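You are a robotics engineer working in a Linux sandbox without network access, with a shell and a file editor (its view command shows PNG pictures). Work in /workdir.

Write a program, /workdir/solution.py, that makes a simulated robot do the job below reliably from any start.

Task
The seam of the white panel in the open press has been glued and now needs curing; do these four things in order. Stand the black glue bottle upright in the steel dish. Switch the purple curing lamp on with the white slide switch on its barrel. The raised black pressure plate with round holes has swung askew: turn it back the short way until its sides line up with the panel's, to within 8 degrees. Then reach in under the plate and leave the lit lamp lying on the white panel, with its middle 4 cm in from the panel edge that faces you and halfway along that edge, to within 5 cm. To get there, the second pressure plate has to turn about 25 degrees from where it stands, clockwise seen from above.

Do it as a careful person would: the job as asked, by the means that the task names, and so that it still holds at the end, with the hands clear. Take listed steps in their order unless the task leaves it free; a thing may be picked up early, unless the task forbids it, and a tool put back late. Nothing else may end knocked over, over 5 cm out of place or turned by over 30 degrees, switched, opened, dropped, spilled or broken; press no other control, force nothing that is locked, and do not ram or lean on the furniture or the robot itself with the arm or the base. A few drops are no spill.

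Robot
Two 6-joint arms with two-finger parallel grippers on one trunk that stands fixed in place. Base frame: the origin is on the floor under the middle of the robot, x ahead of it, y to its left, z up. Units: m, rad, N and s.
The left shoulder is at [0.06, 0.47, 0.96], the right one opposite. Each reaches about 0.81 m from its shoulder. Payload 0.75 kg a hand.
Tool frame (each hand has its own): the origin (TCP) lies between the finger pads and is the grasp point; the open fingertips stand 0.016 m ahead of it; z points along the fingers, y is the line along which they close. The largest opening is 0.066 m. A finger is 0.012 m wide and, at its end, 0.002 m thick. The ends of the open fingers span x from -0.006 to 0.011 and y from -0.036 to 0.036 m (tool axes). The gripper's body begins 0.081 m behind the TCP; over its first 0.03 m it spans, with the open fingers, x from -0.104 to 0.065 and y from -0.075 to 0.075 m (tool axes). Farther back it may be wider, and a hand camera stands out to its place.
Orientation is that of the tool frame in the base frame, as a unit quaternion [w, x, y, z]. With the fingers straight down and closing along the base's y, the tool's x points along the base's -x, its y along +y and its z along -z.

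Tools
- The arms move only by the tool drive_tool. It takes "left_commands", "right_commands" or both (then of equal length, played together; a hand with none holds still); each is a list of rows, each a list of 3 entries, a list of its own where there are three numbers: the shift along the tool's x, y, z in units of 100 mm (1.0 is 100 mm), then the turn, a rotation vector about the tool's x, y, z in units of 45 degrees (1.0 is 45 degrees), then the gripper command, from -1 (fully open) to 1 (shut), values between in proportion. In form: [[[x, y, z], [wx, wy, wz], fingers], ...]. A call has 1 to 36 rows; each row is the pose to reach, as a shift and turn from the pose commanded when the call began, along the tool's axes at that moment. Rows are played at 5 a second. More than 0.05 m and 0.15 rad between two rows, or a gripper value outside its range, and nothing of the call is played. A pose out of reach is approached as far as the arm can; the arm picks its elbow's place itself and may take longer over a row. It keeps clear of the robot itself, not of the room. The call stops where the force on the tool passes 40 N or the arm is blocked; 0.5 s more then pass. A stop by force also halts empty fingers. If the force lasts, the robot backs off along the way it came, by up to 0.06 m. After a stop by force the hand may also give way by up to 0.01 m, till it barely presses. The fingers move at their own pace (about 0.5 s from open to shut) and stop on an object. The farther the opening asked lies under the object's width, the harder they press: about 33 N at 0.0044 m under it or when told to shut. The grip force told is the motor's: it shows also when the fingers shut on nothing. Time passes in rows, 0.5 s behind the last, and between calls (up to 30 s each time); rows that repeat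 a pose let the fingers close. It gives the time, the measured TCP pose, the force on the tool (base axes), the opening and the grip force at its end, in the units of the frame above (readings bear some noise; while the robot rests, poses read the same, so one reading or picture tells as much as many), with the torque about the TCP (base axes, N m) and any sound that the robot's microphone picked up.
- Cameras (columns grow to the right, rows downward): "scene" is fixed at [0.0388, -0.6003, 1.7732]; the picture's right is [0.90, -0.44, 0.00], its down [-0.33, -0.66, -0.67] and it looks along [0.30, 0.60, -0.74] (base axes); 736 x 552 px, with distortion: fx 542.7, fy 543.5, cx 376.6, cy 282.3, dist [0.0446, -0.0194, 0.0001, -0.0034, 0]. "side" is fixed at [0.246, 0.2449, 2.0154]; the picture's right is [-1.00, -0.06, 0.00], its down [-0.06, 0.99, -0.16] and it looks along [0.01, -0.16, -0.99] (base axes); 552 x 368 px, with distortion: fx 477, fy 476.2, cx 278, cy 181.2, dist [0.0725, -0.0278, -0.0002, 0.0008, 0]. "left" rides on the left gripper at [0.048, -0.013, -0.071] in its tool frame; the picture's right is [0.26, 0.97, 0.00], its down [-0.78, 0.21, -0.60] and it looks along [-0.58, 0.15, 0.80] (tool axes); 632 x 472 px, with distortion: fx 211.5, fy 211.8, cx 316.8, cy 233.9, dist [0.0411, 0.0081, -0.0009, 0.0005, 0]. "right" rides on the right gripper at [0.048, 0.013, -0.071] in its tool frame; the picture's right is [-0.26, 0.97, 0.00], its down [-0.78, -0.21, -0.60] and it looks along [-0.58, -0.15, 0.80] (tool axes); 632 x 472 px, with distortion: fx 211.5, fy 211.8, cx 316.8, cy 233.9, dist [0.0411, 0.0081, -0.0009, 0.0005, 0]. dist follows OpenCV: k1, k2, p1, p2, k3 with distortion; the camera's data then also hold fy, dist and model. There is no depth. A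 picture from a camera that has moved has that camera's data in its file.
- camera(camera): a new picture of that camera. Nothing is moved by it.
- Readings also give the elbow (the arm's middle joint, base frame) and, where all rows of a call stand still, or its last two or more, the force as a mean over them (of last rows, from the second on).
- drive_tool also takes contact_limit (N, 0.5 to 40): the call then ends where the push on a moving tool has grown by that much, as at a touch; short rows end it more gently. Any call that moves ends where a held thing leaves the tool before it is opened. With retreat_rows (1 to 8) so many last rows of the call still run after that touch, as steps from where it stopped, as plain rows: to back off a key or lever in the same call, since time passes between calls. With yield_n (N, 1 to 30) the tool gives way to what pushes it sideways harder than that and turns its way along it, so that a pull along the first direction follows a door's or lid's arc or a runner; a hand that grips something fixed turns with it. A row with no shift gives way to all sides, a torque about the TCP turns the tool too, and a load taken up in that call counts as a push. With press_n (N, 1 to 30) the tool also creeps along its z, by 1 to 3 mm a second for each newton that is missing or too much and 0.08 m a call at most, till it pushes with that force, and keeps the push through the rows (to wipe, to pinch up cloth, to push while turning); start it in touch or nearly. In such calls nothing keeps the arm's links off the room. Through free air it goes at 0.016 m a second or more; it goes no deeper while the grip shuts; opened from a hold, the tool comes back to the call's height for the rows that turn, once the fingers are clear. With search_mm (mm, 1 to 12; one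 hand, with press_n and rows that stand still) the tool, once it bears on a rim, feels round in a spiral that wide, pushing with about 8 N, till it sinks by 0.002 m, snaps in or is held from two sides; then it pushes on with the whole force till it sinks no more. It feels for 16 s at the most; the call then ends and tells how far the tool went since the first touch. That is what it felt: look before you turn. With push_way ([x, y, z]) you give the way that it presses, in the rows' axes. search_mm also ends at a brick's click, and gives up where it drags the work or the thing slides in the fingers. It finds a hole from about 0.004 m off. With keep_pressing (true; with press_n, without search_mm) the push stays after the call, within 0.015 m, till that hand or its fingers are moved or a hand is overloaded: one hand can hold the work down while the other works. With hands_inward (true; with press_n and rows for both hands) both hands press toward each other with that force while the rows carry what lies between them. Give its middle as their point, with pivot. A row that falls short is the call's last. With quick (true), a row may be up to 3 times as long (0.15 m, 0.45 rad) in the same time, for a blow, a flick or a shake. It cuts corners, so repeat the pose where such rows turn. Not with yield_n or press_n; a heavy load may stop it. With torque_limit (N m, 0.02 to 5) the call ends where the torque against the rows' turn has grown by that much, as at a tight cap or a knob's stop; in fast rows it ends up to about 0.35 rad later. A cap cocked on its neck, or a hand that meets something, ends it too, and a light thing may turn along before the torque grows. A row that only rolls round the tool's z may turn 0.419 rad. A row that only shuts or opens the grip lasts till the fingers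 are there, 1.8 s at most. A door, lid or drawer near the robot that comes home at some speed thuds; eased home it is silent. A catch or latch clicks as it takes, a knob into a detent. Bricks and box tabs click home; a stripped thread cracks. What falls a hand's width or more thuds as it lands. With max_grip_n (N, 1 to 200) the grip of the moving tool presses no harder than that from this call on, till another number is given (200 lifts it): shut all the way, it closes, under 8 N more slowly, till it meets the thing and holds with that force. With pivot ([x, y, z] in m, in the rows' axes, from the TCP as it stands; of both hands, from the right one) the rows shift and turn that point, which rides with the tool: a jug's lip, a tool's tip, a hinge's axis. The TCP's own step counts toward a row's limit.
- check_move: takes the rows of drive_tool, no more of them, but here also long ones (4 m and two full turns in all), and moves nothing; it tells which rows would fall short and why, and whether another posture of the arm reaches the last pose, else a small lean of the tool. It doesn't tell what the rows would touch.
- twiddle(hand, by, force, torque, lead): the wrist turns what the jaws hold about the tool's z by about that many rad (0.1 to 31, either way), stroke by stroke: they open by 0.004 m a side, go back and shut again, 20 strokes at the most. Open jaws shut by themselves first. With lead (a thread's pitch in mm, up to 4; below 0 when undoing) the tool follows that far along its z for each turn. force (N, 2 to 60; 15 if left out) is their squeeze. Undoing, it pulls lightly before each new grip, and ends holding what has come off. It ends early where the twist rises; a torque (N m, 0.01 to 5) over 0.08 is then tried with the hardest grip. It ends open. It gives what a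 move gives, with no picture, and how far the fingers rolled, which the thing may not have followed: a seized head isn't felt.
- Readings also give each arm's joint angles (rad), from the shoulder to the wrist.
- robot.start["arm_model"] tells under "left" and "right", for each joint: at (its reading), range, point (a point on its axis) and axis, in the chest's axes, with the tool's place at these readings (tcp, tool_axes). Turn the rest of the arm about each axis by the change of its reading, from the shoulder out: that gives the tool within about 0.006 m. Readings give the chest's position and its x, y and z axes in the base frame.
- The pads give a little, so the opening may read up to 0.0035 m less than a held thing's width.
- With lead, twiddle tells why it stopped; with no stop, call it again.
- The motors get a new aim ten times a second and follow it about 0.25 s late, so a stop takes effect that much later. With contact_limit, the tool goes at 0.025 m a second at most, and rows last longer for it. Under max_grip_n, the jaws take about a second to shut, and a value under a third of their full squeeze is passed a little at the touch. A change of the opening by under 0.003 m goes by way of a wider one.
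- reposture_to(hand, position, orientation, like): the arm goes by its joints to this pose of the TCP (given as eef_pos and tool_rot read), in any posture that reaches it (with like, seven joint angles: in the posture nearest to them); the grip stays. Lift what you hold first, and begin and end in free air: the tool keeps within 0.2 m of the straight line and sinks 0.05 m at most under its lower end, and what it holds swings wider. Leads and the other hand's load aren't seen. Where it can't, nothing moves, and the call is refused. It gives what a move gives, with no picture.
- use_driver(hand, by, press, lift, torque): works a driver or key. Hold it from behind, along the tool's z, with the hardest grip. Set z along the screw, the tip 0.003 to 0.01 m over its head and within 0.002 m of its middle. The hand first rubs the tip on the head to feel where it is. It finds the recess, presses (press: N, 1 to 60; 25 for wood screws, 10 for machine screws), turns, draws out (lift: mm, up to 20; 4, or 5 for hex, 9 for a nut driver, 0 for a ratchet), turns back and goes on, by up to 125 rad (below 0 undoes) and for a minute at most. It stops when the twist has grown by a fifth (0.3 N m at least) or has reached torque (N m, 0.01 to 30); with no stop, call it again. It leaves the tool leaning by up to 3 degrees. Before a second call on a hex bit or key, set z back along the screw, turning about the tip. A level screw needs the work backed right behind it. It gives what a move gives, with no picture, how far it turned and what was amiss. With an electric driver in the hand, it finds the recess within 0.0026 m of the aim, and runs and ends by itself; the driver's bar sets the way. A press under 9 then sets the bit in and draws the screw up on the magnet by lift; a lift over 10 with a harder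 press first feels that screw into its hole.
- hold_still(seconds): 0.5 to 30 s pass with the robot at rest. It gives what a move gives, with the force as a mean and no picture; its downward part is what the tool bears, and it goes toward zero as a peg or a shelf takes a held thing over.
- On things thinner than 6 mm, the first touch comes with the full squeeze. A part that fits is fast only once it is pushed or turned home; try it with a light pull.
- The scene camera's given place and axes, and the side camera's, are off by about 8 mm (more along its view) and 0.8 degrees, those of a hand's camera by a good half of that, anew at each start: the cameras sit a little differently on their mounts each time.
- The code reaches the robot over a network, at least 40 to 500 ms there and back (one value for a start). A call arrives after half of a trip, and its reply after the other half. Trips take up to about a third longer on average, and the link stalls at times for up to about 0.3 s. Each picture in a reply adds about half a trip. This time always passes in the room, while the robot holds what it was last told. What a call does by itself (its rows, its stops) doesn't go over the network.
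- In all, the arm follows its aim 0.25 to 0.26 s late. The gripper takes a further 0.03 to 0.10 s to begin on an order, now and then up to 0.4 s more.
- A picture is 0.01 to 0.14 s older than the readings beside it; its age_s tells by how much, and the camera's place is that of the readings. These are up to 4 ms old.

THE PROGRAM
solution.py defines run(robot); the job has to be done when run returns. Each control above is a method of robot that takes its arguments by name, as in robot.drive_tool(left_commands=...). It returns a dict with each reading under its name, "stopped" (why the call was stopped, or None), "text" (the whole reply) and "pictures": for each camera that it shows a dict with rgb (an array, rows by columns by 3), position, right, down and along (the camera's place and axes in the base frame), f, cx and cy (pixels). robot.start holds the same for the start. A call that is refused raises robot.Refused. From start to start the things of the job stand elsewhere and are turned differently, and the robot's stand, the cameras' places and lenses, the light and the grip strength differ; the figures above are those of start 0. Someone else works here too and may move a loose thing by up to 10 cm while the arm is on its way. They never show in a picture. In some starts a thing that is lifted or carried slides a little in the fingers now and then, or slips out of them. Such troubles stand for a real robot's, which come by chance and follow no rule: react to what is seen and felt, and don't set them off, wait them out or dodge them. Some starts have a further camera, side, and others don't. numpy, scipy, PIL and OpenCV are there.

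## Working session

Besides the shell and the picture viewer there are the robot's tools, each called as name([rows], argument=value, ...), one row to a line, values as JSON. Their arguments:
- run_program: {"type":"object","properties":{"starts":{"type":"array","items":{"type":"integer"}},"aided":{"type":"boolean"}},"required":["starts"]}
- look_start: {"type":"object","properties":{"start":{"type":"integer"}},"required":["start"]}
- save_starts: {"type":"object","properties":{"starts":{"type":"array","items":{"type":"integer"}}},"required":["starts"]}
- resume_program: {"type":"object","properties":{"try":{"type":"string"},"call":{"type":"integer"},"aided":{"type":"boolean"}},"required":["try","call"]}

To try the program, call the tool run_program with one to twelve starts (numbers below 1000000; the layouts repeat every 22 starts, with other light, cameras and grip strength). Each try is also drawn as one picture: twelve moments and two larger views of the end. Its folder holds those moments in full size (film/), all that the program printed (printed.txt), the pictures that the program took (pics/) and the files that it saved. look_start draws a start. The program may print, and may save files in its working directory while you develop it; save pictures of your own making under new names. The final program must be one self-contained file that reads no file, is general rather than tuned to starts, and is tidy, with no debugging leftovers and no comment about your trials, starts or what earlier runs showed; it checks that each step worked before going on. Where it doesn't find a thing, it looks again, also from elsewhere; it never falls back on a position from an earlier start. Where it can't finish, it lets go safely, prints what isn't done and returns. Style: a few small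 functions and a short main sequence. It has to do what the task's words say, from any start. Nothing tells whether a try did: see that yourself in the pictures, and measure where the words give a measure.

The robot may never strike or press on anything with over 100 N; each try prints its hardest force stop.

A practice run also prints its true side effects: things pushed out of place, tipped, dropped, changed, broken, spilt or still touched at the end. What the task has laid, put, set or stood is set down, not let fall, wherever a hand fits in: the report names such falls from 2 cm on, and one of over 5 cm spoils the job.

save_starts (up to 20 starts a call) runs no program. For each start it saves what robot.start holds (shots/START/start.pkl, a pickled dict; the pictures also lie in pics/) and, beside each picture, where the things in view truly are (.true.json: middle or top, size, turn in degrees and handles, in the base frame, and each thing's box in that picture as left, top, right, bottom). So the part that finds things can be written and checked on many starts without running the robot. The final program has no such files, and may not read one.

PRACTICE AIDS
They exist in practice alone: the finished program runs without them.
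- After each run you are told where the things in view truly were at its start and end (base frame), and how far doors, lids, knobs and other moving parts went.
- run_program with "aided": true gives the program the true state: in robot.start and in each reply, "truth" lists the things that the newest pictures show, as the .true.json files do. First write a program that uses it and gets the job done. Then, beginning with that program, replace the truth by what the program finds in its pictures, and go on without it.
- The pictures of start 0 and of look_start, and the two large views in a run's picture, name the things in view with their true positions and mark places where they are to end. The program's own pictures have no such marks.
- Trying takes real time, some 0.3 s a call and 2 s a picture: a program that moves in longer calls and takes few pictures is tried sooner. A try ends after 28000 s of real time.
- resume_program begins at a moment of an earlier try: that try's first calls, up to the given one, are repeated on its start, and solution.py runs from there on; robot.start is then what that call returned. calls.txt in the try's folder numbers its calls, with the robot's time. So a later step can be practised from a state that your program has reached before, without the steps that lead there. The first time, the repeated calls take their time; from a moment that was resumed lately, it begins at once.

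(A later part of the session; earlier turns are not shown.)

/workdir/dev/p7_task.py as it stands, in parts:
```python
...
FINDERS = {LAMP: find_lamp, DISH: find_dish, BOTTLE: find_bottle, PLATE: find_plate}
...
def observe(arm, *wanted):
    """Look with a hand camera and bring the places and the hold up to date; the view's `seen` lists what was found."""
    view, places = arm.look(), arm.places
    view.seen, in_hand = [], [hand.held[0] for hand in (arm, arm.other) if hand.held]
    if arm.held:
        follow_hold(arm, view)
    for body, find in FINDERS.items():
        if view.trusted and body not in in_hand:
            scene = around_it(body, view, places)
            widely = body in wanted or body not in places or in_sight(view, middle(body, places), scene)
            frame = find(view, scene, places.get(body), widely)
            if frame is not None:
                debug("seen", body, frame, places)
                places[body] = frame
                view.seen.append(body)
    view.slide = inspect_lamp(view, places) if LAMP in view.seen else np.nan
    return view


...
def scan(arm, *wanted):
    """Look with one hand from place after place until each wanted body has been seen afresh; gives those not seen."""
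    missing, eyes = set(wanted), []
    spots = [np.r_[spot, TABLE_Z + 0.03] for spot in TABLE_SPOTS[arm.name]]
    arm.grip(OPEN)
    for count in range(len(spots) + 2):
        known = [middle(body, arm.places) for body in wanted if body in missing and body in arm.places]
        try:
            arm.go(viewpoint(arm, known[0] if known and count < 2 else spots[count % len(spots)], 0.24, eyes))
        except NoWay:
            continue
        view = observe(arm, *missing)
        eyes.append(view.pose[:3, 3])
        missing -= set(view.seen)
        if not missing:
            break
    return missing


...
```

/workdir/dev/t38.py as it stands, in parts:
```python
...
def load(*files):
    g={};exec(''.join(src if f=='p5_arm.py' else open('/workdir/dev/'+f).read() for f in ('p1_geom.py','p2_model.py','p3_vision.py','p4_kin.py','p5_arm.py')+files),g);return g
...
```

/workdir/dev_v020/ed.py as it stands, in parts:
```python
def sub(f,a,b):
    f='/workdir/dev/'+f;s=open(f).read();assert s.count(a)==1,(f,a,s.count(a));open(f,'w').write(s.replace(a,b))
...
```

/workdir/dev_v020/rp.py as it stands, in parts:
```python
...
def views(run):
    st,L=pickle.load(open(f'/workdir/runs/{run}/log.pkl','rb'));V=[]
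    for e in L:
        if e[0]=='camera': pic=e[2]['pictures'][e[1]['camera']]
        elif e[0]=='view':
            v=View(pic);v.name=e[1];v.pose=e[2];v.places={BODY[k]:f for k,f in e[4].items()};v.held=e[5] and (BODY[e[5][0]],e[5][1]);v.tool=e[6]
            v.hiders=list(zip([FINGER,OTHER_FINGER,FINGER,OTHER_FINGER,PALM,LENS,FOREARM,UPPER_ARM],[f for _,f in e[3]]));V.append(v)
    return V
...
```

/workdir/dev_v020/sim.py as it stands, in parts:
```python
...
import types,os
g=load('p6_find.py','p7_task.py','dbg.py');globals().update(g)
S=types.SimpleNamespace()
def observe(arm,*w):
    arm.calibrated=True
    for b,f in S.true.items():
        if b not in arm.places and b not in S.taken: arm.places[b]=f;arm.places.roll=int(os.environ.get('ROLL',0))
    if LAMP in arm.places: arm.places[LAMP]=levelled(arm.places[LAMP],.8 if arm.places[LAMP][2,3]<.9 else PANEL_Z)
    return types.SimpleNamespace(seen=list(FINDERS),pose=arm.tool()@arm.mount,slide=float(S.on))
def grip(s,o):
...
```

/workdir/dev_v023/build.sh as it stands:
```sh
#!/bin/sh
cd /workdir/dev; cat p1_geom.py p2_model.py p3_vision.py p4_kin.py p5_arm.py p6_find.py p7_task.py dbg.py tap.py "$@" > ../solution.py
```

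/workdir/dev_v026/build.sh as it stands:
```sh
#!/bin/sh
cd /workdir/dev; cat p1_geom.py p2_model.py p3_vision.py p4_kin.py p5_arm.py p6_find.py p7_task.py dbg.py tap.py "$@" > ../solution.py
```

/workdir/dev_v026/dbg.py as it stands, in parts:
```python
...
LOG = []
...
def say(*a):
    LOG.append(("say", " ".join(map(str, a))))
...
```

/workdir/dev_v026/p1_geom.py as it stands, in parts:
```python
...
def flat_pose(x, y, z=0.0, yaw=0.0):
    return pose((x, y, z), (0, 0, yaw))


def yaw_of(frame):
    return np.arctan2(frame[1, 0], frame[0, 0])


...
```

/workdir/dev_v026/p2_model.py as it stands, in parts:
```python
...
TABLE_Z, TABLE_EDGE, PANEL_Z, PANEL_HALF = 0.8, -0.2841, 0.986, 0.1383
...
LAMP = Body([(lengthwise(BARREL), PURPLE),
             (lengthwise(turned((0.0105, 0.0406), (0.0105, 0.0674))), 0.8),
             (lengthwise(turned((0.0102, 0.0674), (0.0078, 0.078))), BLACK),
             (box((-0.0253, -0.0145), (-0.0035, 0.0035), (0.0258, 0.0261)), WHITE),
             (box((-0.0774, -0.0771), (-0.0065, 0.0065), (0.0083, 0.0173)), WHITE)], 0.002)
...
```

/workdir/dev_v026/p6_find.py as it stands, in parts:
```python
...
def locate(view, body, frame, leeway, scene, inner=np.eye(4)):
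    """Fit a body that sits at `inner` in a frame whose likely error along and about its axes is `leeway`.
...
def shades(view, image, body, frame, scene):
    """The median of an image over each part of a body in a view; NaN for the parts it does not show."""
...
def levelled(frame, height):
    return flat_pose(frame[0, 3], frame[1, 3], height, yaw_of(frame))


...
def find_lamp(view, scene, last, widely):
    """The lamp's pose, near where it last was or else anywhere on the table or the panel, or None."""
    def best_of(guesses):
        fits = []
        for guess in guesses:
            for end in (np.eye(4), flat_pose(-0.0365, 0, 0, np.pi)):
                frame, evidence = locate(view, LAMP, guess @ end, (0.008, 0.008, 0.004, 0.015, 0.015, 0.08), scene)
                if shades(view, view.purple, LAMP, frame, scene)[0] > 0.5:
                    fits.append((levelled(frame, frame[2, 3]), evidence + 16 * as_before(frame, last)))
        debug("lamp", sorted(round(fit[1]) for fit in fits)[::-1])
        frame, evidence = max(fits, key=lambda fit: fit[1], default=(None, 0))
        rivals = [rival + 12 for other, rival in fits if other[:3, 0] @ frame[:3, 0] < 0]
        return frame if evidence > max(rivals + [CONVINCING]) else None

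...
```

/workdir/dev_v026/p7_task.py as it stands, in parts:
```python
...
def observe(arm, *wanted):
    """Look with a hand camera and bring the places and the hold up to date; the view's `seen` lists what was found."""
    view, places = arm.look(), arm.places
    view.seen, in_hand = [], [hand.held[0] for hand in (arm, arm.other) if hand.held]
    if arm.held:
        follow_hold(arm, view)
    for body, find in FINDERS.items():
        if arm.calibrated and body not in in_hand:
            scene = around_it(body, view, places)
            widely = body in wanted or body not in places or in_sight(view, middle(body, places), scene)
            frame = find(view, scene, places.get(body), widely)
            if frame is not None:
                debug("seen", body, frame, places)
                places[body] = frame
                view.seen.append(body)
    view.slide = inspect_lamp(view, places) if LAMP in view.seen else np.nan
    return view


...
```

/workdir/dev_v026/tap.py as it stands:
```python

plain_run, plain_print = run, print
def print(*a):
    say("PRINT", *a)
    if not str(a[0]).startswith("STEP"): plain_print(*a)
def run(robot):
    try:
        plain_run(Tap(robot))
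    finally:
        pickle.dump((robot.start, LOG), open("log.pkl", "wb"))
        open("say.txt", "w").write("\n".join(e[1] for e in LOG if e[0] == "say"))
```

run_program(starts=[82,73,35], aided=true)

```text
start 82: the program ran to its end; ended at 395 s after 210 calls; force stops 0; side effects: none; picture: runs/028_start82/film.png
truly, at the start (base frame, m): glue bottle middle [0.377, 0.127, 0.861], turned -88.0 degrees; kitting dish middle [0.285, 0.254, 0.821], turned -85.0 degrees; curing lamp switch middle [0.388, -0.038, 0.83], slid to 0.0 (shut 0.0, open 0.008); second pressure plate middle [0.504, -0.007, 1.109], turned to 25.0 degrees (shut 0.0, open 360.0); curing lamp middle [0.386, -0.046, 0.813], turned 72.0 degrees; finished cover panel middle [0.504, -0.007, 0.981], turned 0.0 degrees; second front lifting shoe middle [0.504, -0.147, 0.968], slid to -0.0 (shut 0.0, open 0.022); lid middle [0.377, 0.127, 0.918], turned -88.0 degrees
truly, at the end (base frame, m): glue bottle middle [0.285, 0.246, 0.875], turned -41.0 degrees; kitting dish middle [0.285, 0.254, 0.821], turned -85.0 degrees; curing lamp switch middle [0.422, -0.007, 1.016], slid to 0.008 (shut 0.0, open 0.008); second pressure plate middle [0.504, -0.007, 1.109], turned to 1.6 degrees (shut 0.0, open 360.0); curing lamp middle [0.406, -0.007, 0.999], turned -1.0 degrees; finished cover panel middle [0.504, -0.007, 0.981], turned 0.0 degrees; lid middle [0.285, 0.246, 0.932], turned -41.0 degrees; second front lifting shoe middle [0.504, -0.147, 0.968], slid to -0.0 (shut 0.0, open 0.022); second back lifting shoe middle [0.504, 0.133, 0.968], slid to -0.0 (shut 0.0, open 0.022); second left lifting shoe middle [0.364, -0.007, 0.968], slid to -0.0 (shut 0.0, open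 0.022); second press ram middle [0.502, -0.007, 1.217], slid to 0.11 (shut -0.008, open 0.11)
truly, parts that move: curing lamp switch slides from 0 (shut) to 8 (open) mm: 0 at the start, 0 to 8 on the way, 8 at the end; second pressure plate turns from 0 (shut) to 360 (open) degrees: 25 at the start, 1.6 to 25 on the way, 1.6 at the end; second front lifting shoe slides from 0 (shut) to 22 (open) mm: -0 at the start, -0 to -0 on the way, -0 at the end; second left lifting shoe slides from 0 (shut) to 22 (open) mm: -0 at the start, -0 to -0 on the way, -0 at the end; second press ram slides from -8 (shut) to 110 (open) mm: 110 at the start, 110 to 110 on the way, 110 at the end; second back lifting shoe slides from 0 (shut) to 22 (open) mm: -0 at the start, -0 to -0 on the way, -0 at the end; second turntable turns from 0 (shut) to 360 (open) degrees: 0 at the start, 0 to 0 on the way, 0 at the end
Setback: the thing is not in front of the hand.

start 73: the program ran to its end; ended at 416 s after 197 calls; force stops 0; side effects: none; picture: runs/028_start73/film.png
truly, at the start (base frame, m): glue bottle middle [0.436, 0.089, 0.861], turned 43.0 degrees; kitting dish middle [0.39, 0.264, 0.821], turned 115.0 degrees; curing lamp switch middle [0.247, -0.154, 0.83], slid to 0.0 (shut 0.0, open 0.008); second pressure plate middle [0.504, -0.057, 1.109], turned to 25.0 degrees (shut 0.0, open 360.0); curing lamp middle [0.249, -0.146, 0.813], turned -103.0 degrees; finished cover panel middle [0.504, -0.057, 0.981], turned 0.0 degrees; second full-turn button middle [0.532, 0.419, 1.223], slid to -0.0 (shut 0.0, open 0.004); second speed switch middle [0.54, 0.504, 1.227], turned to 90.0 degrees (shut 0.0, open 90.0); second front lifting shoe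 middle [0.504, -0.197, 0.968], slid to -0.0 (shut 0.0, open 0.022); lid middle [0.436, 0.089, 0.918], turned 43.0 degrees; second back lifting shoe middle [0.504, 0.083, 0.968], slid to -0.0 (shut 0.0, open 0.022)
truly, at the end (base frame, m): glue bottle middle [0.324, 0.299, 0.875], turned 42.0 degrees; kitting dish middle [0.319, 0.299, 0.821], turned 110.0 degrees; curing lamp switch middle [0.423, -0.054, 1.016], slid to 0.008 (shut 0.0, open 0.008); second pressure plate middle [0.504, -0.057, 1.109], turned to 1.9 degrees (shut 0.0, open 360.0); curing lamp middle [0.407, -0.054, 0.999], turned 2.0 degrees; finished cover panel middle [0.504, -0.057, 0.981], turned 0.0 degrees; lid middle [0.324, 0.299, 0.932], turned 42.0 degrees; second full-turn button middle [0.532, 0.419, 1.223], slid to -0.0 (shut 0.0, open 0.004); second speed switch middle [0.54, 0.504, 1.227], turned to 90.0 degrees (shut 0.0, open 90.0); second front lifting shoe middle [0.504, -0.197, 0.968], slid to -0.0 (shut 0.0, open 0.022); second left lifting shoe middle [0.364, -0.057, 0.968], slid to -0.0 (shut 0.0, open 0.022); second press ram middle [0.502, -0.057, 1.217], slid to 0.11 (shut -0.008, open 0.11); second back lifting shoe middle [0.504, 0.083, 0.968], slid to -0.0 (shut 0.0, open 0.022); second turntable middle [0.504, -0.057, 0.944], turned to -0.0 degrees (shut 0.0, open 360.0)
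truly, parts that move: curing lamp switch slides from 0 (shut) to 8 (open) mm: 0 at the start, 0 to 8 on the way, 8 at the end; second pressure plate turns from 0 (shut) to 360 (open) degrees: 25 at the start, 1.8 to 25 on the way, 1.9 at the end; second full-turn button slides from 0 (shut) to 4 (open) mm: -0 at the start, -0 to -0 on the way, -0 at the end; second speed switch turns from 0 (shut) to 90 (open) degrees: 90 at the start, 90 to 90 on the way, 90 at the end; second front lifting shoe slides from 0 (shut) to 22 (open) mm: -0 at the start, -0 to -0 on the way, -0 at the end; second back lifting shoe slides from 0 (shut) to 22 (open) mm: -0 at the start, -0 to -0 on the way, -0 at the end; second left lifting shoe slides from 0 (shut) to 22 (open) mm: -0 at the start, -0 to -0 on the way, -0 at the end; second press ram slides from -8 (shut) to 110 (open) mm: 110 at the start, 110 to 110 on the way, 110 at the end

start 35: the program ran to its end; ended at 420 s after 211 calls; force stops 0; side effects: none; picture: runs/028_start35/film.png
truly, at the start (base frame, m): glue bottle middle [0.438, -0.019, 0.861], turned 63.0 degrees; kitting dish middle [0.372, 0.203, 0.821], turned -14.0 degrees; curing lamp switch middle [0.357, -0.149, 0.83], slid to 0.0 (shut 0.0, open 0.008); second pressure plate middle [0.554, -0.157, 1.109], turned to 25.0 degrees (shut 0.0, open 360.0); curing lamp middle [0.363, -0.155, 0.813], turned 140.0 degrees; finished cover panel middle [0.554, -0.157, 0.981], turned 0.0 degrees; second zero button middle [0.582, 0.489, 1.223], slid to -0.0 (shut 0.0, open 0.004); second speed switch middle [0.59, 0.404, 1.227], turned to 90.0 degrees (shut 0.0, open 90.0); second full-turn button middle [0.582, 0.319, 1.223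], slid to -0.0 (shut 0.0, open 0.004); second front lifting shoe middle [0.554, -0.297, 0.968], slid to -0.0 (shut 0.0, open 0.022); second left lifting shoe middle [0.414, -0.157, 0.968], slid to -0.0 (shut 0.0, open 0.022); second press ram middle [0.552, -0.157, 1.217], slid to 0.11 (shut -0.008, open 0.11)
truly, at the end (base frame, m): glue bottle middle [0.373, 0.205, 0.875], turned 88.0 degrees; kitting dish middle [0.372, 0.203, 0.821], turned -14.0 degrees; curing lamp switch middle [0.477, -0.153, 1.016], slid to 0.008 (shut 0.0, open 0.008); second pressure plate middle [0.554, -0.157, 1.109], turned to -2.1 degrees (shut 0.0, open 360.0); curing lamp middle [0.461, -0.154, 0.999], turned 1.0 degrees; finished cover panel middle [0.554, -0.157, 0.981], turned 0.0 degrees; lid middle [0.373, 0.205, 0.932], turned 88.0 degrees; second left lifting shoe middle [0.414, -0.157, 0.968], slid to -0.0 (shut 0.0, open 0.022); second full-turn button middle [0.582, 0.319, 1.223], slid to -0.0 (shut 0.0, open 0.004); second speed switch middle [0.59, 0.404, 1.227], turned to 90.0 degrees (shut 0.0, open 90.0); second zero button middle [0.582, 0.489, 1.223], slid to -0.0 (shut 0.0, open 0.004); second front lifting shoe middle [0.554, -0.297, 0.968], slid to -0.0 (shut 0.0, open 0.022); second press ram middle [0.552, -0.157, 1.217], slid to 0.11 (shut -0.008, open 0.11); second turntable middle [0.554, -0.157, 0.944], turned to -0.0 degrees (shut 0.0, open 360.0)
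truly, parts that move: curing lamp switch slides from 0 (shut) to 8 (open) mm: 0 at the start, 0 to 8 on the way, 8 at the end; second pressure plate turns from 0 (shut) to 360 (open) degrees: 25 at the start, -2.1 to 25 on the way, -2.1 at the end; second zero button slides from 0 (shut) to 4 (open) mm: -0 at the start, -0 to -0 on the way, -0 at the end; second speed switch turns from 0 (shut) to 90 (open) degrees: 90 at the start, 90 to 90 on the way, 90 at the end; second full-turn button slides from 0 (shut) to 4 (open) mm: -0 at the start, -0 to -0 on the way, -0 at the end; second front lifting shoe slides from 0 (shut) to 22 (open) mm: -0 at the start, -0 to -0 on the way, -0 at the end; second left lifting shoe slides from 0 (shut) to 22 (open) mm: -0 at the start, -0 to -0 on the way, -0 at the end; second press ram slides from -8 (shut) to 110 (open) mm: 110 at the start, 110 to 110 on the way, 110 at the end
```

```bash
cd /workdir/dev && python ev.py 028 && grep -n -B22 -A6 'Setback' ../runs/028_start82/say.txt
```

```text
028_start35 38 F26 dn3./12 sw0.12 dn0.2/21 sw0.94 sw0.94 dn-1.5/17 dn-1.9/11 | big 6:10.6/36/0.69 7:9.1/71/0.8
028_start73 40 F27 9:dish[-74, 38, 0] dn6./14 sw0.08 dn-0.7/25 18:lamp[4, 30, -7] swnan swnan 20:lamp[-5, -40, 6] sw0.95 sw0.95 sw0.95 dn0.1/20 dn1.1/10 | big 
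028_start82 40 F25 dn1.3/12 dn2.2/15 sw0.06 dn3./22 sw0.92 sw0.92 30:lamp[-15, -97, -2] dn-0.7/15 | big 9:11.9/79/0.56
222-  seen plate [0. 0. 0.] 1.7 1.0
223-roll 0 -9 nan
224-PRINT STEP laying the lamp on the panel
225-look 26 r [-0.349 -0.139  0.958] [-41.  33. 179.] d 1.7 0.7 162 0.87
226-    lamp [91, 53]
227-  seen lamp [-0.212 -0.249  0.799] 100.7 1.0
228-    dish 0.41 [-0.05, -0.02] 0.21
229-    bottle 1 []
230-    plate 0 1.7
231-roll 0 0 0.9
232-route 0.029 6
233-plan right 8 [-0.201 -0.308  0.818] [101.  44.  -0.] to [-0.098  0.     0.986] 0
234-route 0.029 3
235-look 27 r [-0.262 -0.291  0.891] [160.  54.  39.] d 0.0 0.0 40 0.41
236-route 0.029 3
237-look 28 r [-0.194 -0.341  0.851] [100.  45.  -1.] d 2.8 0.8 81 0.74
238-    lamp []
239-    lamp [62, 59, 56, 50, 47, 40]
240-    lamp []
241-    dish 0.4 [-0.0, 0.32] 0.29
242-    bottle 1 [36]
243-    plate 12 2.2
244:PRINT Setback: the thing is not in front of the hand.
245-look 29 r [-0.2   -0.333  0.92 ] [101.  50.   1.] d 1.4 0.3 105 0.7
246-    lamp []
247-    lamp []
248-    lamp []
249-    dish 0.47 [-0.22, 0.25] 0.82
250-    bottle 1 [38]
```

```bash
cd /workdir/dev && export OMP_NUM_THREADS=1 OPENBLAS_NUM_THREADS=1 && sed -n 250,275p ../runs/028_start82/say.txt; python rp.py 028_start82 27 28 29 30
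```

```text
    bottle 1 [38]
    plate 8 3.1
look 30 r [-0.337 -0.21   0.919] [-21.  35. 179.] d 1.9 0.2 88 0.73
    lamp []
    lamp [118, 118, 116, 116, 72, 66, 64, 54]
  seen lamp [-0.227 -0.346  0.797] 100.4 1.0
    dish 0.42 [-0.05, -0.02] 0.21
    bottle 1 []
    plate 0 1.7
roll 0 0 0.92
route 0.02 5
plan right 18 [-0.216 -0.405  0.816] [100.  40.  -0.] to [-0.098  0.     0.986] 0
route 0.029 4
look 31 r [-0.244 -0.354  0.887] [175.  58.  46.] d 0.0 0.0 45 0.46
route 0.029 3
look 32 r [-0.208 -0.438  0.847] [100.  40.  -1.] d 1.8 0.8 69 0.52
    lamp [105]
  seen lamp [-0.226 -0.334  0.802] 100.9 1.0
    dish 0.42 [-0.02, 0.26] 0.28
    bottle 1 [37]
    plate 12 2.6
roll 0 -9 nan
settle 1 1.6 [ 3. 11.  9.  5.  3.  4.]
settle 1 1.3 [ 3. 11.  9.  5.  3.  4.]
grip 0.0254
look 33 r [-0.221 -0.398  0.823] [103.  40.   2.] d 7.5 1.2 44 0.63
```

View /workdir/m0.png

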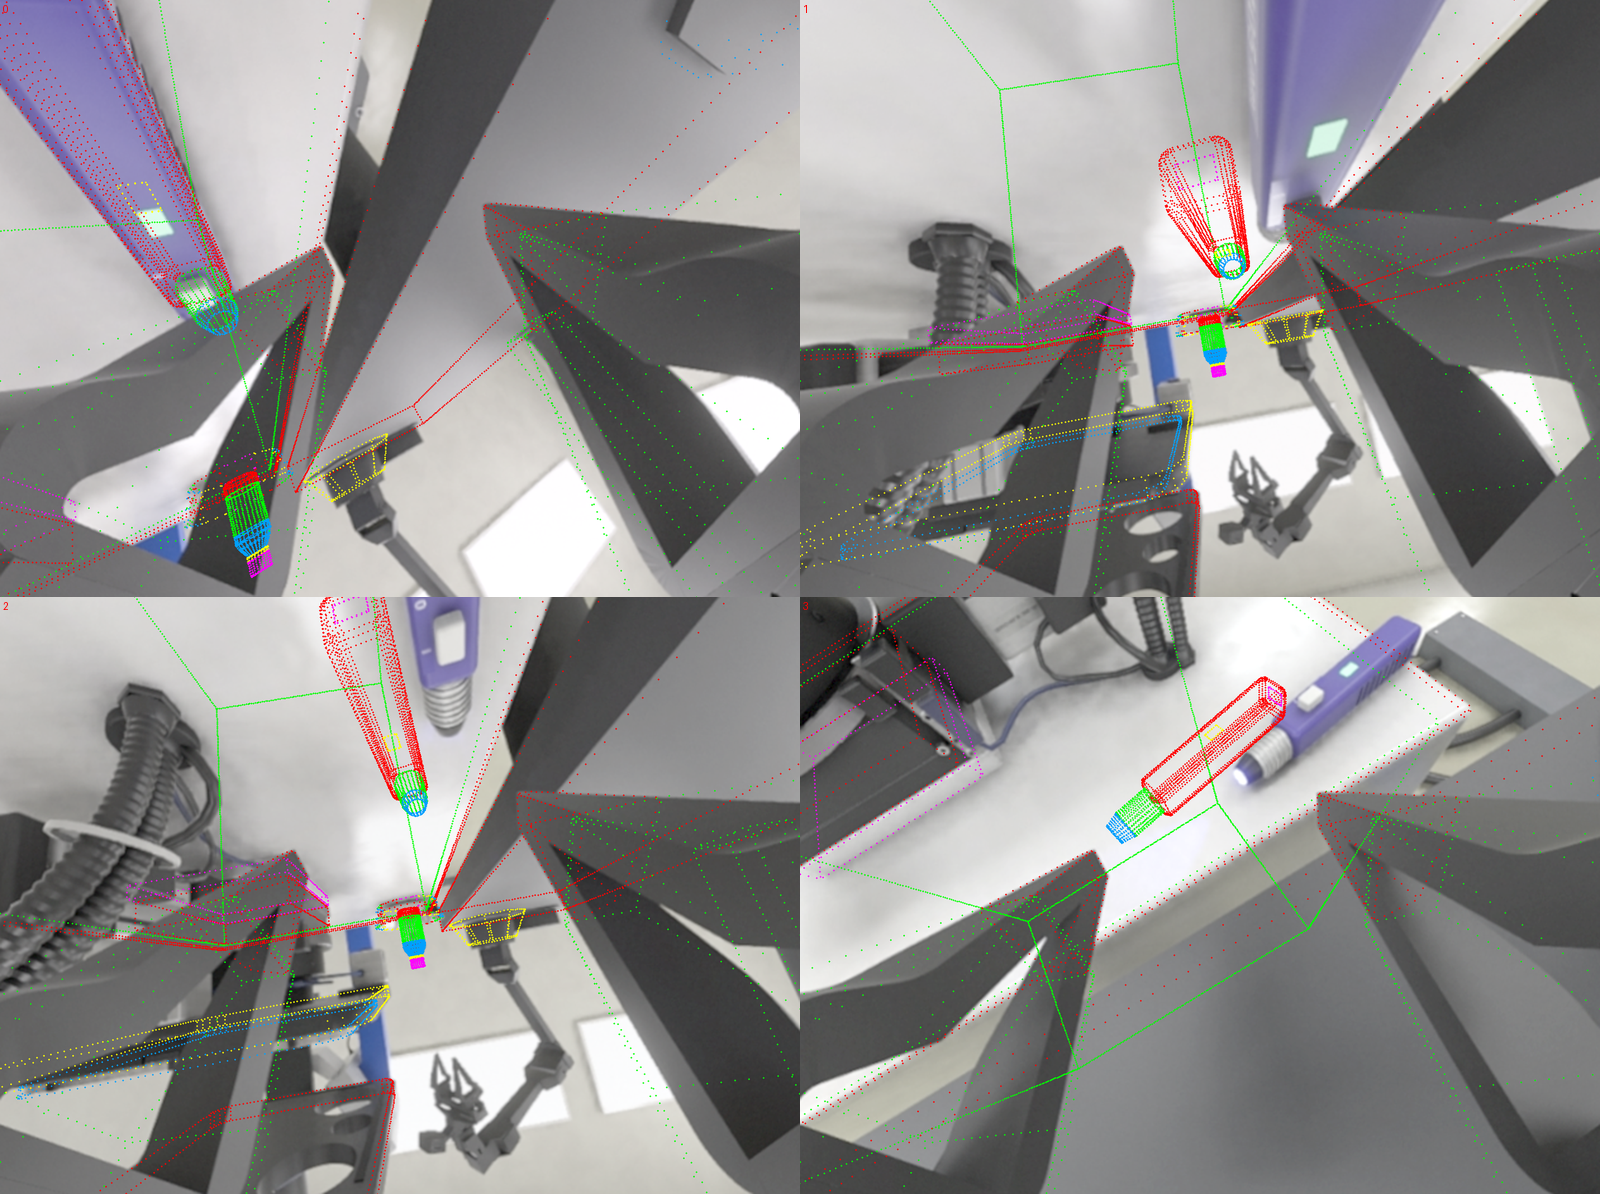

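```bash
cd /workdir/dev && export OMP_NUM_THREADS=1 OPENBLAS_NUM_THREADS=1 && python - <<'E'
from ed import *
sub('p7_task.py','''        if view.trusted and body not in in_hand:
''','''        if arm.calibrated and body not in in_hand:
''')
sub('p7_task.py','''        missing -= set(view.seen)
''','''        missing -= set(view.seen if view.trusted else [])
''')
sub('sim.py','seen=list(FINDERS),','seen=list(FINDERS),trusted=True,')
E
grep -n -A48 '^look 16' ../runs/028_start73/say.txt | cut -c1-120; python rp.py 028_start73 17 18 19 20
```

```text
139:look 16 r [-0.267 -0.126  0.939] [  47.   76. -111.] d 1.3 0.4 113 0.69
140-    lamp [129, 81]
141-  seen lamp [-0.255 -0.086  0.798] -102.9 1.0
142-    dish 0.49 [-0.19, 0.35] 0.34
143-    bottle 1 []
144-    plate 0 25.5
145-roll 0 0 0.07
146-look 17 r [-0.256 -0.096  0.882] [ 31.  80. 179.] d 0.3 0.1 50 0.66
147-    lamp [75, -1]
148-  seen lamp [-0.254 -0.088  0.8  ] -103.1 1.0
149-    dish 0.23 [-0.22, -0.09] 0.29
150-    bottle 1 []
151-    plate 0 25.5
152-roll 0 0 0.08
153-switch 0.08
154-settle 3 1.1 [ 2. 11.  6.  1.  3.  1.]
155-down [ 1.   1.4 -0.7] 25
156-look 18 r [-0.262 -0.111  0.872] [ 29.  80. 177.] d 0.4 0.1 45 0.63
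157-    lamp [101, 77]
158-  seen lamp [-0.25  -0.058  0.793] 76.9 1.0
159-    dish 0.26 [-0.22, -0.01] 0.29
160-    bottle 1 []
161-    plate 0 25.5
162-roll 1.0 1.0 nan
163-switch nan
164-switch nan
165-look 19 r [-0.255 -0.111  0.931] [79. 65. -1.] d 1.8 0.3 110 0.78
166-    lamp [108, 104]
167-    lamp [108, 107, 106, 106, 104, 103, 103, 102]
168-    lamp []
169-    dish 0.6 [-0.19, 0.35] 0.83
170-  seen dish [-0.186  0.348  0.8  ] 0.0 1.0
171-    bottle 1 [40]
172-    plate 0 25.5
173-look 20 r [-0.419 -0.062  0.955] [ -1.  35. 180.] d 1.6 0.4 204 0.86
174-    lamp [89, 77]
175-  seen lamp [-0.255 -0.098  0.799] -102.5 1.0
176-    dish 0.83 [-0.19, 0.35] 0.5
177-  seen dish [-0.186  0.352  0.8  ] 0.0 1.0
178-    bottle 1 []
179-    plate 0 25.5
180-roll 0 0 0.91
181-plan right 30 [-0.259 -0.107  0.848] [ 17.  80. 180.] to [-0.255 -0.098  0.799] -103
182-route 0.029 3
183-look 21 r [-0.327 -0.096  0.913] [ -9.  73. 150.] d 0.5 0.1 94 0.93
184-    lamp [149, 91]
185-  seen lamp [-0.256 -0.096  0.802] -102.7 1.0
186-    dish 0.31 [-0.23, -0.07] 0.32
187-    bottle 1 []
```

View /workdir/m0.png

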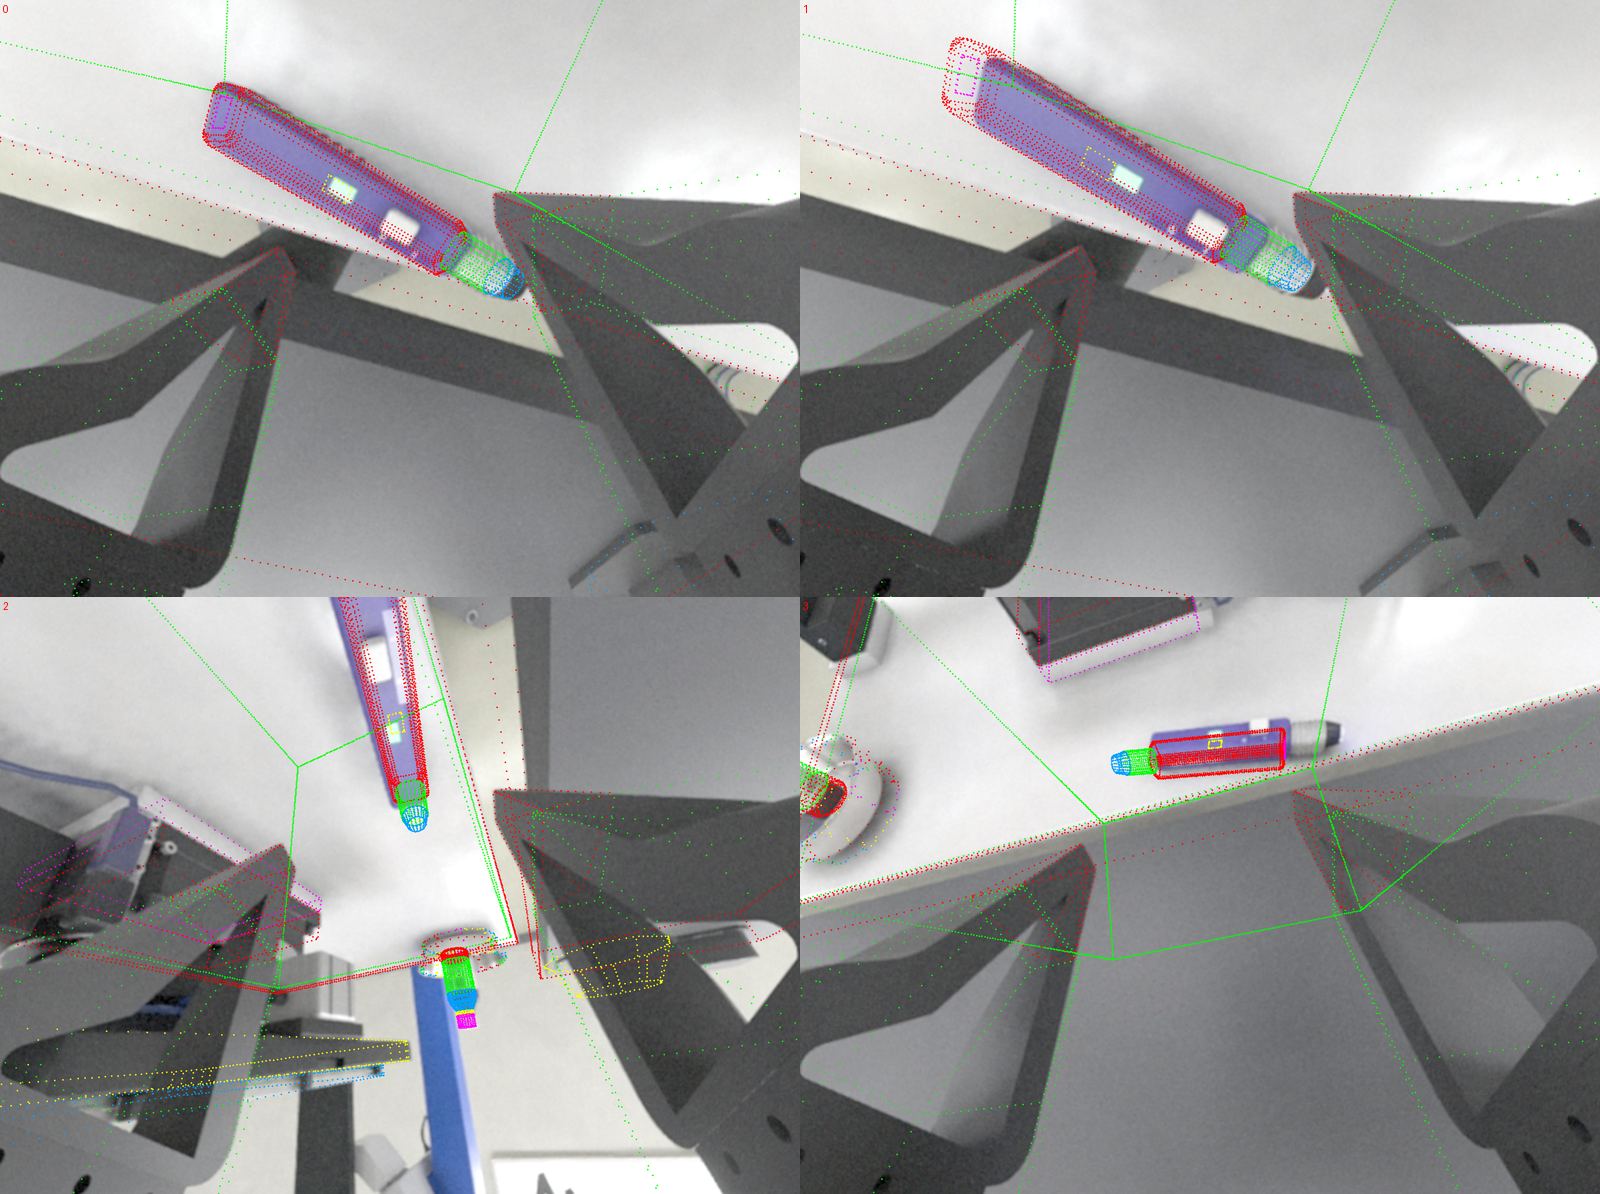

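```bash
cd /workdir/dev && export OMP_NUM_THREADS=1 OPENBLAS_NUM_THREADS=1 && cat > t53.py <<'E'
# both ends of every logged lamp sighting: evidence and brightness of head and tip
import rp,glob,pickle,sys,re
from rp import *
runs=[d[14:] for d in sorted(glob.glob('/workdir/runs/02[2-8]*')) if glob.glob(d+'/log.pkl')]
out=[]
for run in runs[int(sys.argv[1])::2]:
    V=views(run);n=-1
    for l in open(f'/workdir/runs/{run}/say.txt'):
        if l.startswith('look'): n=int(l.split()[1])
        m=re.match(r'  seen lamp \[(.*)\] (\S+)',l)
        if m:
            v=V[n];f=flat_pose(*np.array(m[1].split(),float),np.radians(float(m[2])))
            f=levelled(f,PANEL_Z if f[2,3]>.9 else TABLE_Z)
            scene=[it for it in v.places.items() if it[0] is not LAMP]+v.hiders;r=[]
            for end in (np.eye(4), flat_pose(-0.0365, 0, 0, np.pi)):
                fr,ev=locate(v,LAMP,f@end,(0.008,0.008,0.004,0.015,0.015,0.08),scene)
                s=shades(v,v.grey,LAMP,fr,scene)
                r+=[ev,s[0],s[1],s[2]]
            out.append((run,n,r))
pickle.dump(out,open(f'tip{sys.argv[1]}.pkl','wb'))
E
(python t53.py 0 > s1.txt 2>&1 &); timeout 560 python t53.py 1 > s2.txt 2>&1; sleep 15; cat s1.txt s2.txt; python - <<'E'
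import pickle,numpy as np
D=pickle.load(open('tip0.pkl','rb'))+pickle.load(open('tip1.pkl','rb'));R=np.array([d[2] for d in D]);print(len(R))
np.set_printoptions(precision=2,suppress=True,linewidth=200)
for k,n in((0,'ev'),(2,'head'),(3,'tip')):
    for o in(0,4): print(n,'rev' if o else 'fwd',np.isnan(R[:,k+o]).sum(),np.nanpercentile(R[:,k+o],[0,1,5,25,50,75,95,99,100]))
for d in D:
    r=d[2]
    if r[4]>r[0]-12 or r[3]>.8: print(d[0],d[1],np.array(r))
E
```

```text
786
ev fwd 0 [-17.09  14.    25.13  53.37  92.   120.   158.55 171.15 186.  ]
ev rev 0 [-37.61 -22.8   -7.55  20.73  53.86  83.67 119.27 139.   153.  ]
head fwd 103 [0.58 0.65 0.71 0.77 0.81 0.84 0.9  0.97 0.99]
head rev 150 [0.22 0.34 0.51 0.65 0.81 0.92 1.   1.04 1.09]
tip fwd 273 [0.32 0.34 0.38 0.46 0.51 0.57 0.75 0.85 0.99]
tip rev 329 [0.29 0.36 0.52 0.76 0.88 0.96 1.02 1.06 1.1 ]
022_start40 4 [14.    0.69  0.79   nan 12.    0.69   nan   nan]
022_start43 3 [36.49  0.55   nan   nan 27.    0.56  0.64  0.63]
022_start43 17 [36.84  0.66  0.68   nan 28.51  0.66  0.81  0.81]
022_start43 28 [70.11  0.67  0.85  0.82 13.93  0.67  0.67  0.86]
022_start45 19 [ 96.     0.64    nan    nan 101.     0.64   1.03   1.05]
022_start48 2 [33.99  0.6   0.78   nan 35.56  0.6   0.61  0.77]
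022_start48 6 [-17.09   0.82   0.76   0.7  -26.12   0.77   0.96   0.96]
022_start48 31 [96.    0.53   nan   nan 98.    0.53   nan   nan]
022_start48 36 [14.    0.58   nan   nan 13.    0.58   nan   nan]
022_start50 16 [24.    0.5    nan   nan 17.    0.5   0.97  0.98]
022_start52 16 [43.    0.66  0.77   nan 34.    0.66  0.98  0.99]
023_start54 3 [32.99  0.69  0.65   nan 26.74  0.69   nan   nan]
023_start56 6 [22.    0.51  0.79  0.51 13.68  0.52  0.32   nan]
023_start56 7 [26.    0.52   nan   nan 22.78  0.51  0.81   nan]
023_start56 9 [32.    0.52   nan   nan 30.    0.51  0.76   nan]
023_start58 1 [31.46  0.61  0.86   nan 28.93  0.61  0.8   0.85]
023_start60 30 [22.    0.71  0.84  0.7  11.    0.71  1.01  1.02]
023_start62 4 [30.    0.75   nan   nan 28.    0.75   nan   nan]
023_start64 6 [37.57  0.72  0.85   nan 30.98  0.72   nan   nan]
023_start64 7 [38.    0.67  0.83  0.73 29.    0.66   nan   nan]
023_start64 8 [40.    0.66  0.82   nan 35.    0.66   nan   nan]
023_start64 13 [105.     0.72   0.8    0.42  96.     0.72   0.95    nan]
025_start66 4 [71.8   0.67  0.98  0.62 61.46  0.69  0.85   nan]
025_start66 9 [40.    0.67  0.97  0.6  35.    0.67  0.83   nan]
025_start66 11 [30.    0.63  0.96   nan 32.    0.63   nan   nan]
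025_start66 18 [27.91  0.72  0.94  0.72 20.66  0.72   nan   nan]
025_start66 28 [48.65  0.59  0.77  0.56 37.28  0.59   nan   nan]
025_start73 15 [73.    0.65  0.77  0.41 91.78  0.67  0.96  0.98]
025_start73 20 [107.     0.65    nan    nan  99.     0.65   0.96    nan]
026_start79 0 [28.6   0.63  0.85  0.64 18.13  0.64  0.83  0.81]
026_start81 7 [24.    0.51   nan   nan 45.78  0.51  0.89   nan]
026_start81 16 [38.77  0.62  0.81  0.54 29.79  0.62   nan   nan]
026_start83 13 [66.    0.64  0.79  0.86 28.94  0.65   nan   nan]
026_start83 19 [56.    0.62  0.82  0.54 48.    0.61  0.72   nan]
026_start83 29 [62.    0.66   nan   nan 52.    0.66  0.94  0.97]
026_start85 4 [113.85   0.59   0.7     nan 106.71   0.58   0.88    nan]
026_start85 5 [87.69  0.58  0.81   nan 95.07  0.58   nan   nan]
026_start85 17 [94.75  0.62  0.77  0.59 84.98  0.62  0.77   nan]
026_start87 17 [25.    0.65  0.65   nan 16.85  0.65  0.8   0.8 ]
026_start87 21 [130.     0.63    nan    nan 121.81   0.63   0.34   0.31]
026_start95 22 [104.33   0.62   0.84   0.43  97.74   0.63   0.81    nan]
028_start73 7 [27.19  0.66  0.9    nan 19.78  0.66  0.72  0.54]
028_start73 18 [101.     0.68   0.98   0.99  61.     0.66   0.79    nan]
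028_start73 22 [51.    0.65  0.79   nan 47.    0.65  0.96  0.97]
028_start73 26 [76.36  0.65   nan   nan 65.37  0.65  0.99   nan]
022_start41 4 [87.78  0.58   nan   nan 91.79  0.57  0.82   nan]
022_start41 19 [85.    0.64  0.77   nan 92.    0.64   nan   nan]
022_start44 2 [16.51  0.57   nan   nan 15.93  0.57   nan   nan]
022_start44 7 [61.    0.57  0.9    nan 64.    0.57  0.75   nan]
022_start44 9 [71.    0.56  0.86   nan 66.    0.56  0.66   nan]
022_start44 10 [21.    0.56   nan   nan 25.    0.56  0.74   nan]
022_start44 16 [26.36  0.65  0.85  0.6  20.06  0.65   nan   nan]
022_start47 3 [38.    0.45   nan   nan 36.    0.45  0.57   nan]
022_start47 4 [71.08  0.49   nan   nan 73.85  0.48  0.58   nan]
022_start47 5 [51.75  0.45   nan   nan 46.31  0.45  0.62   nan]
022_start47 16 [28.92  0.63  0.85  0.63 23.31  0.63   nan   nan]
022_start49 2 [29.9   0.63  0.82  0.77 19.34  0.63  0.64  0.75]
022_start49 3 [13.68  0.62  0.78  0.78  6.16  0.63   nan  0.67]
022_start49 6 [38.21  0.61  0.74  0.84 16.52  0.62  0.56  0.65]
022_start49 8 [42.87  0.68  0.81  0.91  8.57  0.68  0.54  0.68]
022_start49 11 [50.32  0.67  0.8   0.91 12.21  0.67  0.54  0.67]
022_start49 16 [53.16  0.66  0.76  0.82 11.6   0.66  0.52  0.62]
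022_start49 25 [118.92   0.67   0.96    nan 136.     0.67   0.85   0.47]
023_start57 19 [44.12  0.69  0.86  0.71 36.    0.69   nan   nan]
023_start57 22 [43.    0.64  0.86  0.69 40.67  0.64  0.63   nan]
023_start59 3 [26.64  0.56  0.84   nan 16.97  0.57  0.85   nan]
023_start59 9 [17.    0.52   nan   nan 15.    0.52  0.88   nan]
023_start59 16 [39.72  0.63  0.82  0.58 28.61  0.63   nan   nan]
023_start61 22 [61.92  0.69  0.86  0.62 59.96  0.67  0.64   nan]
023_start63 4 [98.03  0.57  0.72   nan 94.06  0.57  0.58   nan]
023_start63 5 [109.33   0.56   0.66    nan 103.6    0.56    nan    nan]
023_start63 13 [106.     0.58   0.73   0.4   94.     0.58    nan    nan]
023_start63 18 [85.5   0.64  0.77   nan 78.    0.64   nan   nan]
023_start65 3 [19.53  0.55   nan   nan 10.    0.57  0.65  0.64]
023_start65 19 [23.43  0.66  0.79   nan 16.96  0.65  0.82  0.81]
025_start71 6 [45.97  0.62  0.75  0.85 11.08  0.63  0.52  0.64]
025_start71 20 [129.1    0.68   0.96    nan 140.     0.68   0.84   0.46]
025_start71 23 [117.     0.68   0.97    nan 148.     0.68   0.84   0.47]
025_start71 28 [117.     0.67   0.96    nan 139.     0.67   0.83   0.47]
025_start71 30 [134.     0.67   0.83   0.59 140.     0.67   0.95    nan]
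025_start71 32 [114.     0.68    nan    nan 153.     0.68   0.83   0.46]
025_start71 38 [115.     0.68   0.97    nan 139.     0.68   0.84   0.45]
026_start78 20 [33.24  0.63  0.83  0.51 22.21  0.64   nan   nan]
026_start80 20 [16.05  0.65  0.85  0.65 12.32  0.65   nan   nan]
026_start80 21 [15.    0.6    nan   nan 10.    0.6   0.82  0.81]
026_start82 42 [101.28   0.65   0.79   0.8   86.75   0.65   0.67    nan]
026_start84 4 [14.    0.68  0.83   nan 13.    0.68   nan   nan]
026_start84 21 [14.    0.65  0.82   nan 13.    0.65  0.87  0.95]
026_start86 5 [15.59  0.71  0.87  0.88 24.    0.71   nan   nan]
026_start86 7 [38.    0.65  0.81   nan 30.    0.65   nan   nan]
026_start93 2 [34.    0.62  0.83  0.76 27.26  0.62  0.63  0.75]
026_start93 3 [14.87  0.61  0.78  0.75  6.73  0.63  0.58  0.67]
026_start93 6 [39.19  0.61  0.78  0.84 11.25  0.61  0.55  0.66]
026_start93 11 [52.21  0.63  0.76  0.83 26.28  0.63  0.56  0.68]
028_start35 30 [70.    0.71   nan   nan 70.    0.71   nan   nan]
028_start82 25 [15.    0.77   nan   nan 12.    0.77  1.05  1.06]
```

```bash
cd /workdir/dev && export OMP_NUM_THREADS=1 OPENBLAS_NUM_THREADS=1 && python - <<'E'
from ed import *
sub('p6_find.py','''                if shades(view, view.purple, LAMP, frame, scene)[0] > 0.5:
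''','''                barrel_is_purple = shades(view, view.purple, LAMP, frame, scene)[0] > 0.5
                tip_is_white = shades(view, view.grey, LAMP, frame, scene)[2] > 0.94
                if barrel_is_purple and not tip_is_white:
''')
E
cat > t54.py <<'E'
from rp import *
V=views('028_start73')
for i in(17,18,19,20):
    v=V[i];f=find_lamp(v,[it for it in v.places.items() if it[0] is not LAMP]+v.hiders,V[18].places[LAMP],True)
    print(i,LOG[-1][1],None if f is None else (f[:3,3].round(3),round(np.degrees(yaw_of(f)))))
E
python t54.py && python sim.py 3 19 && ./build.sh && mkdir -p ../dev_v029 && cp p?_*.py dbg.py tap.py ../dev_v029/
```

```text
17     lamp [76] (array([-0.254, -0.088,  0.8  ]), -103)
18     lamp [77] (array([-0.256, -0.099,  0.799]), -103)
19     lamp [120, 91] (array([-0.256, -0.096,  0.799]), -103)
20     lamp [104] (array([-0.255, -0.098,  0.799]), -103)
3 11s rows 777 | | (02) l19    | l22 | l30  |  l5  r11  | | | | |
19 17s rows 611 | | l32    | r30 | r30 | (014) r17 (014) | | | | |
```

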